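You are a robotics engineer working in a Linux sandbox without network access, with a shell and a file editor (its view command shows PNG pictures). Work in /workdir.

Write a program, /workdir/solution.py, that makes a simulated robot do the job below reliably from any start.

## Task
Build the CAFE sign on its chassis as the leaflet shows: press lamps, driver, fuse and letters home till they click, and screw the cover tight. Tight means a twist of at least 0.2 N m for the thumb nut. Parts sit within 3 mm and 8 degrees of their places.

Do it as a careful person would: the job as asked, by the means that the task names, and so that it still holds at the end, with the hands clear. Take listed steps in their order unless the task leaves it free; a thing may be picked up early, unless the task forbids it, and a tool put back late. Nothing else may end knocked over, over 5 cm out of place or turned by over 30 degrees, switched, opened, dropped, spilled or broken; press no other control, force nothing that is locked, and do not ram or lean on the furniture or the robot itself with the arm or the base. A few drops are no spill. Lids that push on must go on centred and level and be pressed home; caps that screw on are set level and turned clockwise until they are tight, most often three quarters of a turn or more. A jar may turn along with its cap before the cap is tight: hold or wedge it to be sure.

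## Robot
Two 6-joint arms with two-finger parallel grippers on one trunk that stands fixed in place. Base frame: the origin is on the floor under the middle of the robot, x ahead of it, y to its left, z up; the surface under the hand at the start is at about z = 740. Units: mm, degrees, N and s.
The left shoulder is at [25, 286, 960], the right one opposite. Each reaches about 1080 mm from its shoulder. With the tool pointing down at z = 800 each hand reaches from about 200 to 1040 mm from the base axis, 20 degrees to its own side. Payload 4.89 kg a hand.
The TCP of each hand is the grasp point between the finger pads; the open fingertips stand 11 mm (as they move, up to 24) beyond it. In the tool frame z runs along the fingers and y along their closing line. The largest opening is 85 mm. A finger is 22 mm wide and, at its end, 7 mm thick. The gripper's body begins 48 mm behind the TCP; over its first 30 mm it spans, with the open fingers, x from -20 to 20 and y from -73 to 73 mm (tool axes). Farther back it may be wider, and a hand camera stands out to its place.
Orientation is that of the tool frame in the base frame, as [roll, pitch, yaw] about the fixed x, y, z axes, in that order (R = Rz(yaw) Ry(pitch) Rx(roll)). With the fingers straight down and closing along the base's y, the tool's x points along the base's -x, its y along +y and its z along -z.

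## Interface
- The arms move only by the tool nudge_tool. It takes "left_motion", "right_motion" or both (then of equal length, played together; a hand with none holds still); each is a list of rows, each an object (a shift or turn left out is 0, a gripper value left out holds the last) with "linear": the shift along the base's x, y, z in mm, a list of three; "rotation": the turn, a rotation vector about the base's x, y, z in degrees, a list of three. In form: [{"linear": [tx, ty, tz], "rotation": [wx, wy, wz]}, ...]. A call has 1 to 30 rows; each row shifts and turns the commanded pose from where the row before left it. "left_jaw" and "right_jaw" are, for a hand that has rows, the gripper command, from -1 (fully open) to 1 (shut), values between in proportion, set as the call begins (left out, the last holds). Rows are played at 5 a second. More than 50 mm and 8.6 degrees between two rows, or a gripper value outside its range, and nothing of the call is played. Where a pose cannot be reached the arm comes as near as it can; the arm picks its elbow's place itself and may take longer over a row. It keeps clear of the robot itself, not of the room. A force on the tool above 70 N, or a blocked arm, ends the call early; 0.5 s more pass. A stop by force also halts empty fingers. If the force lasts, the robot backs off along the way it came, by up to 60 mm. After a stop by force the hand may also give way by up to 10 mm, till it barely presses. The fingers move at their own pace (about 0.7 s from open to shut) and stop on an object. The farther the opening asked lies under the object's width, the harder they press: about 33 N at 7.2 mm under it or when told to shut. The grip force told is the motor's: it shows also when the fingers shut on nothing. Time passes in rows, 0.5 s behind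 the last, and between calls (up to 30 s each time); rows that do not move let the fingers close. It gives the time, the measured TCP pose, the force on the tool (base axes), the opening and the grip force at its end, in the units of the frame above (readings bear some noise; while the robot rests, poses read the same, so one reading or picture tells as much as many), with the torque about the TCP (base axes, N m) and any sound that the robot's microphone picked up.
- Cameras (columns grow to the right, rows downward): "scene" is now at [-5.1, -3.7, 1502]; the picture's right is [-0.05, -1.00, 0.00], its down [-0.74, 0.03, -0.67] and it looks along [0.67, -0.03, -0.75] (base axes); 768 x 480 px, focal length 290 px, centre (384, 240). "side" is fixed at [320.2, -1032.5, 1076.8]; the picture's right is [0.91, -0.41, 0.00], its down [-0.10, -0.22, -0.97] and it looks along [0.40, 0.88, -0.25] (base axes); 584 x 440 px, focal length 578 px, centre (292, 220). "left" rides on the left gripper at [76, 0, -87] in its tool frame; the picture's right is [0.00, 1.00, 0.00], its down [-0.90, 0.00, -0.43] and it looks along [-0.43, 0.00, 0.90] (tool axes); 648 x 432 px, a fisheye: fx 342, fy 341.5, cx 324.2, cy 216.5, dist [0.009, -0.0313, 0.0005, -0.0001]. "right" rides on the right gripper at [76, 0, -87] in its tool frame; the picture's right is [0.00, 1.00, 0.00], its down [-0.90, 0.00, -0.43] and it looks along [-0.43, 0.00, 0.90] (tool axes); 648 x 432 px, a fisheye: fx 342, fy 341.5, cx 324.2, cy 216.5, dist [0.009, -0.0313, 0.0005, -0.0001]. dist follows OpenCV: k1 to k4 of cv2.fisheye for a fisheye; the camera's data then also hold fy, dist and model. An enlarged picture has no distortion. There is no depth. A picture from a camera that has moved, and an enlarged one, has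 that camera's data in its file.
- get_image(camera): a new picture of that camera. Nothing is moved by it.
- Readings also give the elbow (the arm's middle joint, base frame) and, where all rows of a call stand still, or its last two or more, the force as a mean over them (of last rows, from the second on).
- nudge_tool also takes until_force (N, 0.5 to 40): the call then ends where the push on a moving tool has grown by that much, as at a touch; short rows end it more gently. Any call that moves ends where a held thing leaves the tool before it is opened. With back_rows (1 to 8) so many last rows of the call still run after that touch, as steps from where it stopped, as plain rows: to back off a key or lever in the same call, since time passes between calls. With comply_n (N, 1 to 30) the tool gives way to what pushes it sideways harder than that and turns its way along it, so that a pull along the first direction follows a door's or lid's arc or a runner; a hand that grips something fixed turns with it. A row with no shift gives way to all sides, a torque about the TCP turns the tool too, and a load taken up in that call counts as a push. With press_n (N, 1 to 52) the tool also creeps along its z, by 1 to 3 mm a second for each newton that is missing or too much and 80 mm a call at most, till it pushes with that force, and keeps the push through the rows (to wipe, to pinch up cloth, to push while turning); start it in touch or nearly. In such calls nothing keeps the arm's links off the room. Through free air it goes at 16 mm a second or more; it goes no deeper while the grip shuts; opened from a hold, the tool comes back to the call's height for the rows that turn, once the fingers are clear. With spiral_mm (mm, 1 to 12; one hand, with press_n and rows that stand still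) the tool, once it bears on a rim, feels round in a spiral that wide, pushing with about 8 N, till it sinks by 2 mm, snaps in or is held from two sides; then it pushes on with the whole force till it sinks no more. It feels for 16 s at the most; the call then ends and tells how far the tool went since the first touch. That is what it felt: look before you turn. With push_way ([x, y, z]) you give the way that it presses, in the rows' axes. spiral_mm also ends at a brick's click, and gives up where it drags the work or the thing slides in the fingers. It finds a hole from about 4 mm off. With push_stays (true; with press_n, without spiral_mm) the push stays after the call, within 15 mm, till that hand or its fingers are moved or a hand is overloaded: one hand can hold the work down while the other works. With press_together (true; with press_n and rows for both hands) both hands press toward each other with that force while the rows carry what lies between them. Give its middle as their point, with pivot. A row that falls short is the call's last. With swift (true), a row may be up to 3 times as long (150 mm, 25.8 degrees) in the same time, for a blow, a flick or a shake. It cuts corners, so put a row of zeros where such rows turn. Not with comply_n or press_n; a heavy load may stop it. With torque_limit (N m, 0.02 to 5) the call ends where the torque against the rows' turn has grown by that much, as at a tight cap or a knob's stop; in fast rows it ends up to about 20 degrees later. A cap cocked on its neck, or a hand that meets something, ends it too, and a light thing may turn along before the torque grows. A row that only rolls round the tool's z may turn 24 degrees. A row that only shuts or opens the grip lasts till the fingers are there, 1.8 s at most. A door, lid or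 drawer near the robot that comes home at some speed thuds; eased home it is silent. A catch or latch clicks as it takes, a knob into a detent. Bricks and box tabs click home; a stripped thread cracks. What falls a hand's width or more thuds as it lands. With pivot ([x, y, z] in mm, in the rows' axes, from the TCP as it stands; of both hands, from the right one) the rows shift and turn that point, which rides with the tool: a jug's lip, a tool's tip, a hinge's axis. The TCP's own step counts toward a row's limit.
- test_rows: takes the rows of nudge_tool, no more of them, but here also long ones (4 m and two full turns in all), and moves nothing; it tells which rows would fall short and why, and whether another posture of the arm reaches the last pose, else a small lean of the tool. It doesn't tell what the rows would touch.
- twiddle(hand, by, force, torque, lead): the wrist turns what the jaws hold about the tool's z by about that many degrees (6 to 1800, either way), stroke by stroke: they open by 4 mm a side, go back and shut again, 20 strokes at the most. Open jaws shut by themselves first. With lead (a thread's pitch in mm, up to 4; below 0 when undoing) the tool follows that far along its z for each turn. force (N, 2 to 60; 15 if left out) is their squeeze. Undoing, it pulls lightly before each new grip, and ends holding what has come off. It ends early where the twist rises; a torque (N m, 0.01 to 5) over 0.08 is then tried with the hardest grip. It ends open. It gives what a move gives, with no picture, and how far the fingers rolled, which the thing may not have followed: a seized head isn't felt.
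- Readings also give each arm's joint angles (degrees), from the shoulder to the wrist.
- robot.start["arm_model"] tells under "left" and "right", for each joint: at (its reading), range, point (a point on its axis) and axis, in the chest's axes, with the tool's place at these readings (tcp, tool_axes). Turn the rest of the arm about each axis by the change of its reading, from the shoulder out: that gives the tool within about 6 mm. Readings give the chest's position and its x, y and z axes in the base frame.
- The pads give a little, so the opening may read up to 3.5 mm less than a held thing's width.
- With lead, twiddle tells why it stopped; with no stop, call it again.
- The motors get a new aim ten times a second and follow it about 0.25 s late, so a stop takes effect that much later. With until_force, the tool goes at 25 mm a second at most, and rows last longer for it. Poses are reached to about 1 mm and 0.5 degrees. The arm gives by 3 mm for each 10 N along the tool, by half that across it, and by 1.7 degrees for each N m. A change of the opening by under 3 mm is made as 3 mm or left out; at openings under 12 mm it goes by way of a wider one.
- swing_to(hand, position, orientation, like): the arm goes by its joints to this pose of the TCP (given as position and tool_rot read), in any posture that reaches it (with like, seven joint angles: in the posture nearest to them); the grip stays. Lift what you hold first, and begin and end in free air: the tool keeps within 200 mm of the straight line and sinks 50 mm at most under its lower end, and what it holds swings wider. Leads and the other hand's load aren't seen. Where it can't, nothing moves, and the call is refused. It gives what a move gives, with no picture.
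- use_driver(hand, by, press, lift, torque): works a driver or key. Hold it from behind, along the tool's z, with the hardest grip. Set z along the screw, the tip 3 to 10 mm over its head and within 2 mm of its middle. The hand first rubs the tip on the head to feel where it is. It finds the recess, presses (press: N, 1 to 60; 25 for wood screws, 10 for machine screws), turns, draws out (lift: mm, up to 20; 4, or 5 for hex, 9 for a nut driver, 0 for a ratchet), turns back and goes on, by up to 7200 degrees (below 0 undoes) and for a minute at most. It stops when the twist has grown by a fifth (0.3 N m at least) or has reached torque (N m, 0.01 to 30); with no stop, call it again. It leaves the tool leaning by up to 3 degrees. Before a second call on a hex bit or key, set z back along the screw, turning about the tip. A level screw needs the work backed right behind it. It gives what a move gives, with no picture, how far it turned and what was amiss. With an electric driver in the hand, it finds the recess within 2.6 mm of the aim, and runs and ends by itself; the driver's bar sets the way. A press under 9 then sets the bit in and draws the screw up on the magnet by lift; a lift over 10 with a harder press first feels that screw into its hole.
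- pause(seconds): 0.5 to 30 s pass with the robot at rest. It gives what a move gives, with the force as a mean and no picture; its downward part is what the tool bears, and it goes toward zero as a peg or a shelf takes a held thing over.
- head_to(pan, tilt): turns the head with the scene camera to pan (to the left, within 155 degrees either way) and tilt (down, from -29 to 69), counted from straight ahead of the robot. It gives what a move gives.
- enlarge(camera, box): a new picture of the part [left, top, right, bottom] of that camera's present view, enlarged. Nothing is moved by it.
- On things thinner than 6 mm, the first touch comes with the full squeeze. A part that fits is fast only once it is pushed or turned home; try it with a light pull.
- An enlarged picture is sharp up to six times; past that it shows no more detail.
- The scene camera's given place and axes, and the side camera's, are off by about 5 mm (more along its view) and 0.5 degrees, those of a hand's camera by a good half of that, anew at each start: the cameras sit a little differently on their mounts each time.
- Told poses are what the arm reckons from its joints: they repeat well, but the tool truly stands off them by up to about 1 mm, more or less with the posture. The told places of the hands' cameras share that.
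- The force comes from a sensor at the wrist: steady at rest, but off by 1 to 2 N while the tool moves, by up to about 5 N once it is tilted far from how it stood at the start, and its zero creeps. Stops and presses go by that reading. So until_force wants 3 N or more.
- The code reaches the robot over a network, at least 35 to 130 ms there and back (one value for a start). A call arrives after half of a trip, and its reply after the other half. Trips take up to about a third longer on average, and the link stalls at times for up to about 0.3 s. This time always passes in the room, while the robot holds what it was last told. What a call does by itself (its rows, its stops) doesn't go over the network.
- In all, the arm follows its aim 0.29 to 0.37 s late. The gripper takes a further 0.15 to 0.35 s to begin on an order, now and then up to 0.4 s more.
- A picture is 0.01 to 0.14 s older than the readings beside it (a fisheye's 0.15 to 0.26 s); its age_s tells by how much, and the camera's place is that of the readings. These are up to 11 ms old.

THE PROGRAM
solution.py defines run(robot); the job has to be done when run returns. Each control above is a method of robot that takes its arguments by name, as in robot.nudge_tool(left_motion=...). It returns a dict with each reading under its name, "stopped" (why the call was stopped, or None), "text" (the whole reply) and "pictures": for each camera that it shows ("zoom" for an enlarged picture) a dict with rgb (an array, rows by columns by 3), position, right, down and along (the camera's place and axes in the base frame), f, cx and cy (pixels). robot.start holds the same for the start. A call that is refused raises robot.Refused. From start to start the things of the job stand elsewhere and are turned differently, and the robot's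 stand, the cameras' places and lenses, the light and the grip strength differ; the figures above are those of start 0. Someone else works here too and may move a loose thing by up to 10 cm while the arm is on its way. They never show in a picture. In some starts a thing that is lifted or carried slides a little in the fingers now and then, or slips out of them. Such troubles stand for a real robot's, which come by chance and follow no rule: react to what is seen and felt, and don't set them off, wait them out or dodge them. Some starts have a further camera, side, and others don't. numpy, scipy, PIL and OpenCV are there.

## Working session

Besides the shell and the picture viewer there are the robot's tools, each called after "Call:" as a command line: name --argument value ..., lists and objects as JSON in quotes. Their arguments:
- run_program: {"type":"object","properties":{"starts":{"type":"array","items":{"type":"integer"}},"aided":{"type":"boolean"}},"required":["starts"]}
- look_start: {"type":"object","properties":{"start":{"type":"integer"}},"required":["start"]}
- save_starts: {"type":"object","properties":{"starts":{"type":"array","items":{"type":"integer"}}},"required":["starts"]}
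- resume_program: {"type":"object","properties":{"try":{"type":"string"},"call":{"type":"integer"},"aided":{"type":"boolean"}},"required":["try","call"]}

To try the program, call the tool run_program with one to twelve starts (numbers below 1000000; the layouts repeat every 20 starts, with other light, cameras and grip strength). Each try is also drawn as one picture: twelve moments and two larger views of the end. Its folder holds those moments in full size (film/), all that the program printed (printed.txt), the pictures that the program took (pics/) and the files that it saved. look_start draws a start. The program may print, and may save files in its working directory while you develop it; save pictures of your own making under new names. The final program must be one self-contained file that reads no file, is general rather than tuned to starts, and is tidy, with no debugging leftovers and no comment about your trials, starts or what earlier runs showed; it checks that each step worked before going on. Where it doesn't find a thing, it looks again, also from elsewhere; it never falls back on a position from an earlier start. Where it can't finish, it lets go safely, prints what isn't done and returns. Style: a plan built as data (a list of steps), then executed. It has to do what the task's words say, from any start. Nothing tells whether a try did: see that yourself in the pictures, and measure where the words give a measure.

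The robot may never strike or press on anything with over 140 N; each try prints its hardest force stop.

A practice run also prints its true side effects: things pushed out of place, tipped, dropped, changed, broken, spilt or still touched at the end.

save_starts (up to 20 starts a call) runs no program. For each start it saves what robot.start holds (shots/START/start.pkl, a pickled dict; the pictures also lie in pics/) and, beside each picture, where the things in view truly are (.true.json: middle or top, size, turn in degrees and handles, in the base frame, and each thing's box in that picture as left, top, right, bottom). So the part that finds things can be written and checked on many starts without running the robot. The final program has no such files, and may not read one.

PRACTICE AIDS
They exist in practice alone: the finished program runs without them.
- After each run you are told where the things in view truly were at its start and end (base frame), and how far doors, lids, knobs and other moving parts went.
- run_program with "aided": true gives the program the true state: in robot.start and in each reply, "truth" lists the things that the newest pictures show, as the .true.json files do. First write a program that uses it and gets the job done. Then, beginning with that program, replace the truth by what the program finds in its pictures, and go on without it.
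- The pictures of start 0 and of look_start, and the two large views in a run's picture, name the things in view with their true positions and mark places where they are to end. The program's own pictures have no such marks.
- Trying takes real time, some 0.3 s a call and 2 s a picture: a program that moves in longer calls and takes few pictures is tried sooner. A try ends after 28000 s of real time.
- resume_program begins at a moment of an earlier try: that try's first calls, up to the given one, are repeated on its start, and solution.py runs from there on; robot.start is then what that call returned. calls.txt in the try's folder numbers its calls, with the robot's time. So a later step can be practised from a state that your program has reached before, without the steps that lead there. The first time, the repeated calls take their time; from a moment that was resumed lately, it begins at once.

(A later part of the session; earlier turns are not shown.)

Call:
resume_program --try "037_start1009" --call 521 --aided true

```text
start 1009: the program ran to its end; ended at 1223 s after 91 calls; force stops 0; side effects: none; picture: runs/042_start1009/film.png
truly, at the start (base frame, mm): sign chassis middle [881.0, 128.0, 772.0], turned 77.0 degrees; driver cover middle [743.0, 484.0, 754.0], turned -18.0 degrees; letter collar middle [894.0, 368.0, 754.0], turned 161.0 degrees; letter collar middle [687.0, 172.0, 754.0], turned 66.0 degrees; letter collar middle [1012.0, 442.0, 754.0], turned -104.0 degrees; letter collar middle [596.0, 296.0, 754.0], turned 160.0 degrees; lamp module middle [589.0, 195.0, 748.0], turned 101.0 degrees; letter face middle [872.0, -156.0, 750.0], turned -7.0 degrees; lamp module middle [766.0, 363.0, 748.0], turned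 111.0 degrees; letter face middle [718.0, -14.0, 750.0], turned 11.0 degrees; lamp module middle [681.0, 56.0, 748.0], turned -96.0 degrees; letter face middle [613.0, -78.0, 750.0], turned 113.0 degrees; lamp module middle [735.0, 247.0, 748.0], turned -167.0 degrees; letter face middle [713.0, -140.0, 750.0], turned 154.0 degrees; lamp driver middle [735.0, 79.0, 749.0], turned 123.0 degrees; fuse cartridge middle [777.0, -177.0, 751.0], turned -38.0 degrees
truly, at the end (base frame, mm): sign chassis middle [864.0, 133.0, 772.0], turned 82.0 degrees; driver cover middle [905.0, 127.0, 776.0], turned -99.0 degrees; letter collar middle [839.0, 173.0, 776.0], turned -98.0 degrees; letter collar middle [817.0, 31.0, 776.0], turned 82.0 degrees; letter collar middle [849.0, 244.0, 776.0], turned -8.0 degrees; letter collar middle [828.0, 102.0, 776.0], turned 82.0 degrees; letter face middle [818.0, 31.0, 794.0], turned 82.0 degrees; letter face middle [828.0, 102.0, 794.0], turned 81.0 degrees; letter face middle [839.0, 173.0, 794.0], turned 82.0 degrees; letter face middle [849.0, 245.0, 794.0], turned 82.0 degrees; thumb nut middle [897.0, 76.0, 797.0], turned -96.0 degrees; thumb nut middle [912.0, 179.0, 797.0], turned -163.0 degrees
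nut 1 grip 36.8 twist/nut turn: 0.07/0 0.00/0 -0.06/0 0.02/0 0.39/0 0.53/0 0.46/1 0.37/1 0.33/1 0.25/1 0.21/2 0.13/2
nut 2 grip 36.6 twist/nut turn: 0.49/0 0.36/1 0.36/1 0.30/1 0.23/1 0.17/1 0.09/1 0.03/1 -0.05/1 0.07/1 0.46/2 0.48/2
```

Call:
resume_program --try "037_start1013" --call 398 --aided true

```text
start 1013: the program ran to its end; ended at 993 s after 92 calls; force stops 0; side effects: none; picture: runs/043_start1013/film.png
truly, at the start (base frame, mm): sign chassis middle [706.0, 79.0, 772.0], turned -72.0 degrees; driver cover middle [587.0, 506.0, 754.0], turned 92.0 degrees; letter collar middle [898.0, 521.0, 754.0], turned 53.0 degrees; letter collar middle [945.0, 371.0, 754.0], turned -95.0 degrees; letter collar middle [743.0, 482.0, 754.0], turned 123.0 degrees; letter collar middle [825.0, 334.0, 754.0], turned -157.0 degrees; lamp module middle [688.0, 285.0, 748.0], turned -163.0 degrees; letter face middle [868.0, -233.0, 750.0], turned 46.0 degrees; lamp module middle [660.0, 358.0, 748.0], turned -147.0 degrees; letter face middle [751.0, -209.0, 750.0], turned 127.0 degrees; lamp module middle [546.0, -158.0, 748.0], turned -106.0 degrees; letter face middle [640.0, -168.0, 750.0], turned -57.0 degrees; lamp module middle [606.0, 300.0, 748.0], turned -86.0 degrees; letter face middle [712.0, -317.0, 750.0], turned -25.0 degrees; lamp driver middle [590.0, -349.0, 749.0], turned 159.0 degrees; fuse cartridge middle [829.0, -361.0, 751.0], turned 177.0 degrees
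truly, at the end (base frame, mm): sign chassis middle [705.0, 80.0, 772.0], turned -72.0 degrees; driver cover middle [666.0, 68.0, 776.0], turned -72.0 degrees; letter collar middle [746.0, 55.0, 776.0], turned -72.0 degrees; letter collar middle [768.0, -13.0, 776.0], turned -162.0 degrees; letter collar middle [701.0, 192.0, 776.0], turned 18.0 degrees; letter collar middle [724.0, 123.0, 776.0], turned 108.0 degrees; letter face middle [702.0, 192.0, 794.0], turned -72.0 degrees; letter face middle [723.0, 124.0, 794.0], turned -72.0 degrees; letter face middle [745.0, 55.0, 794.0], turned -72.0 degrees; letter face middle [767.0, -13.0, 794.0], turned -72.0 degrees; thumb nut middle [650.0, 117.0, 797.0], turned 151.0 degrees; thumb nut middle [682.0, 18.0, 797.0], turned 112.0 degrees
nut 1 grip 32.7 twist/nut turn: 0.37/0 0.32/1 0.24/1 0.22/1 0.18/1 0.09/1 0.05/1 -0.03/1 0.12/1 0.44/1 0.50/3 0.41/3
nut 2 grip 32.3 twist/nut turn: 0.08/0 0.03/0 -0.07/0 0.22/0 0.54/0 0.44/1 0.37/1 0.34/2 0.30/2 0.26/2 0.20/2 0.14/2
```

```bash
cd /workdir && cp final_v2.py solution.py && cmp solution.py runs/037_start1001/solution.py && echo "solution.py = the file of run 037"
```

```text
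solution.py = the file of run 037
```

```bash
cd /workdir && cmp solution.py final_v2.py && python3 -m py_compile solution.py && grep -n "print(\|open(\|dbg\|note(\|truth\|pickle\|start [0-9]" solution.py; grep -h trouble runs/037_start*/printed.txt | sort | uniq -c; grep -l trouble runs/037_start*/printed.txt | wc -l; grep -L "the sign is built" runs/037_start*/printed.txt | wc -l
```

```text
1754:                print(f"trouble: {slip}")
1757:                print(f"trouble: {trouble}")
1798:        print("not done:", ", ".join(step.name for step in undone))
1800:        print("the sign is built")
      1 trouble: the fingers met something on their way to the collar
      3 trouble: the fingers missed the collar
      1 trouble: the lamp is gone from its place
      1 trouble: the part slipped out of the fingers
5
0
```

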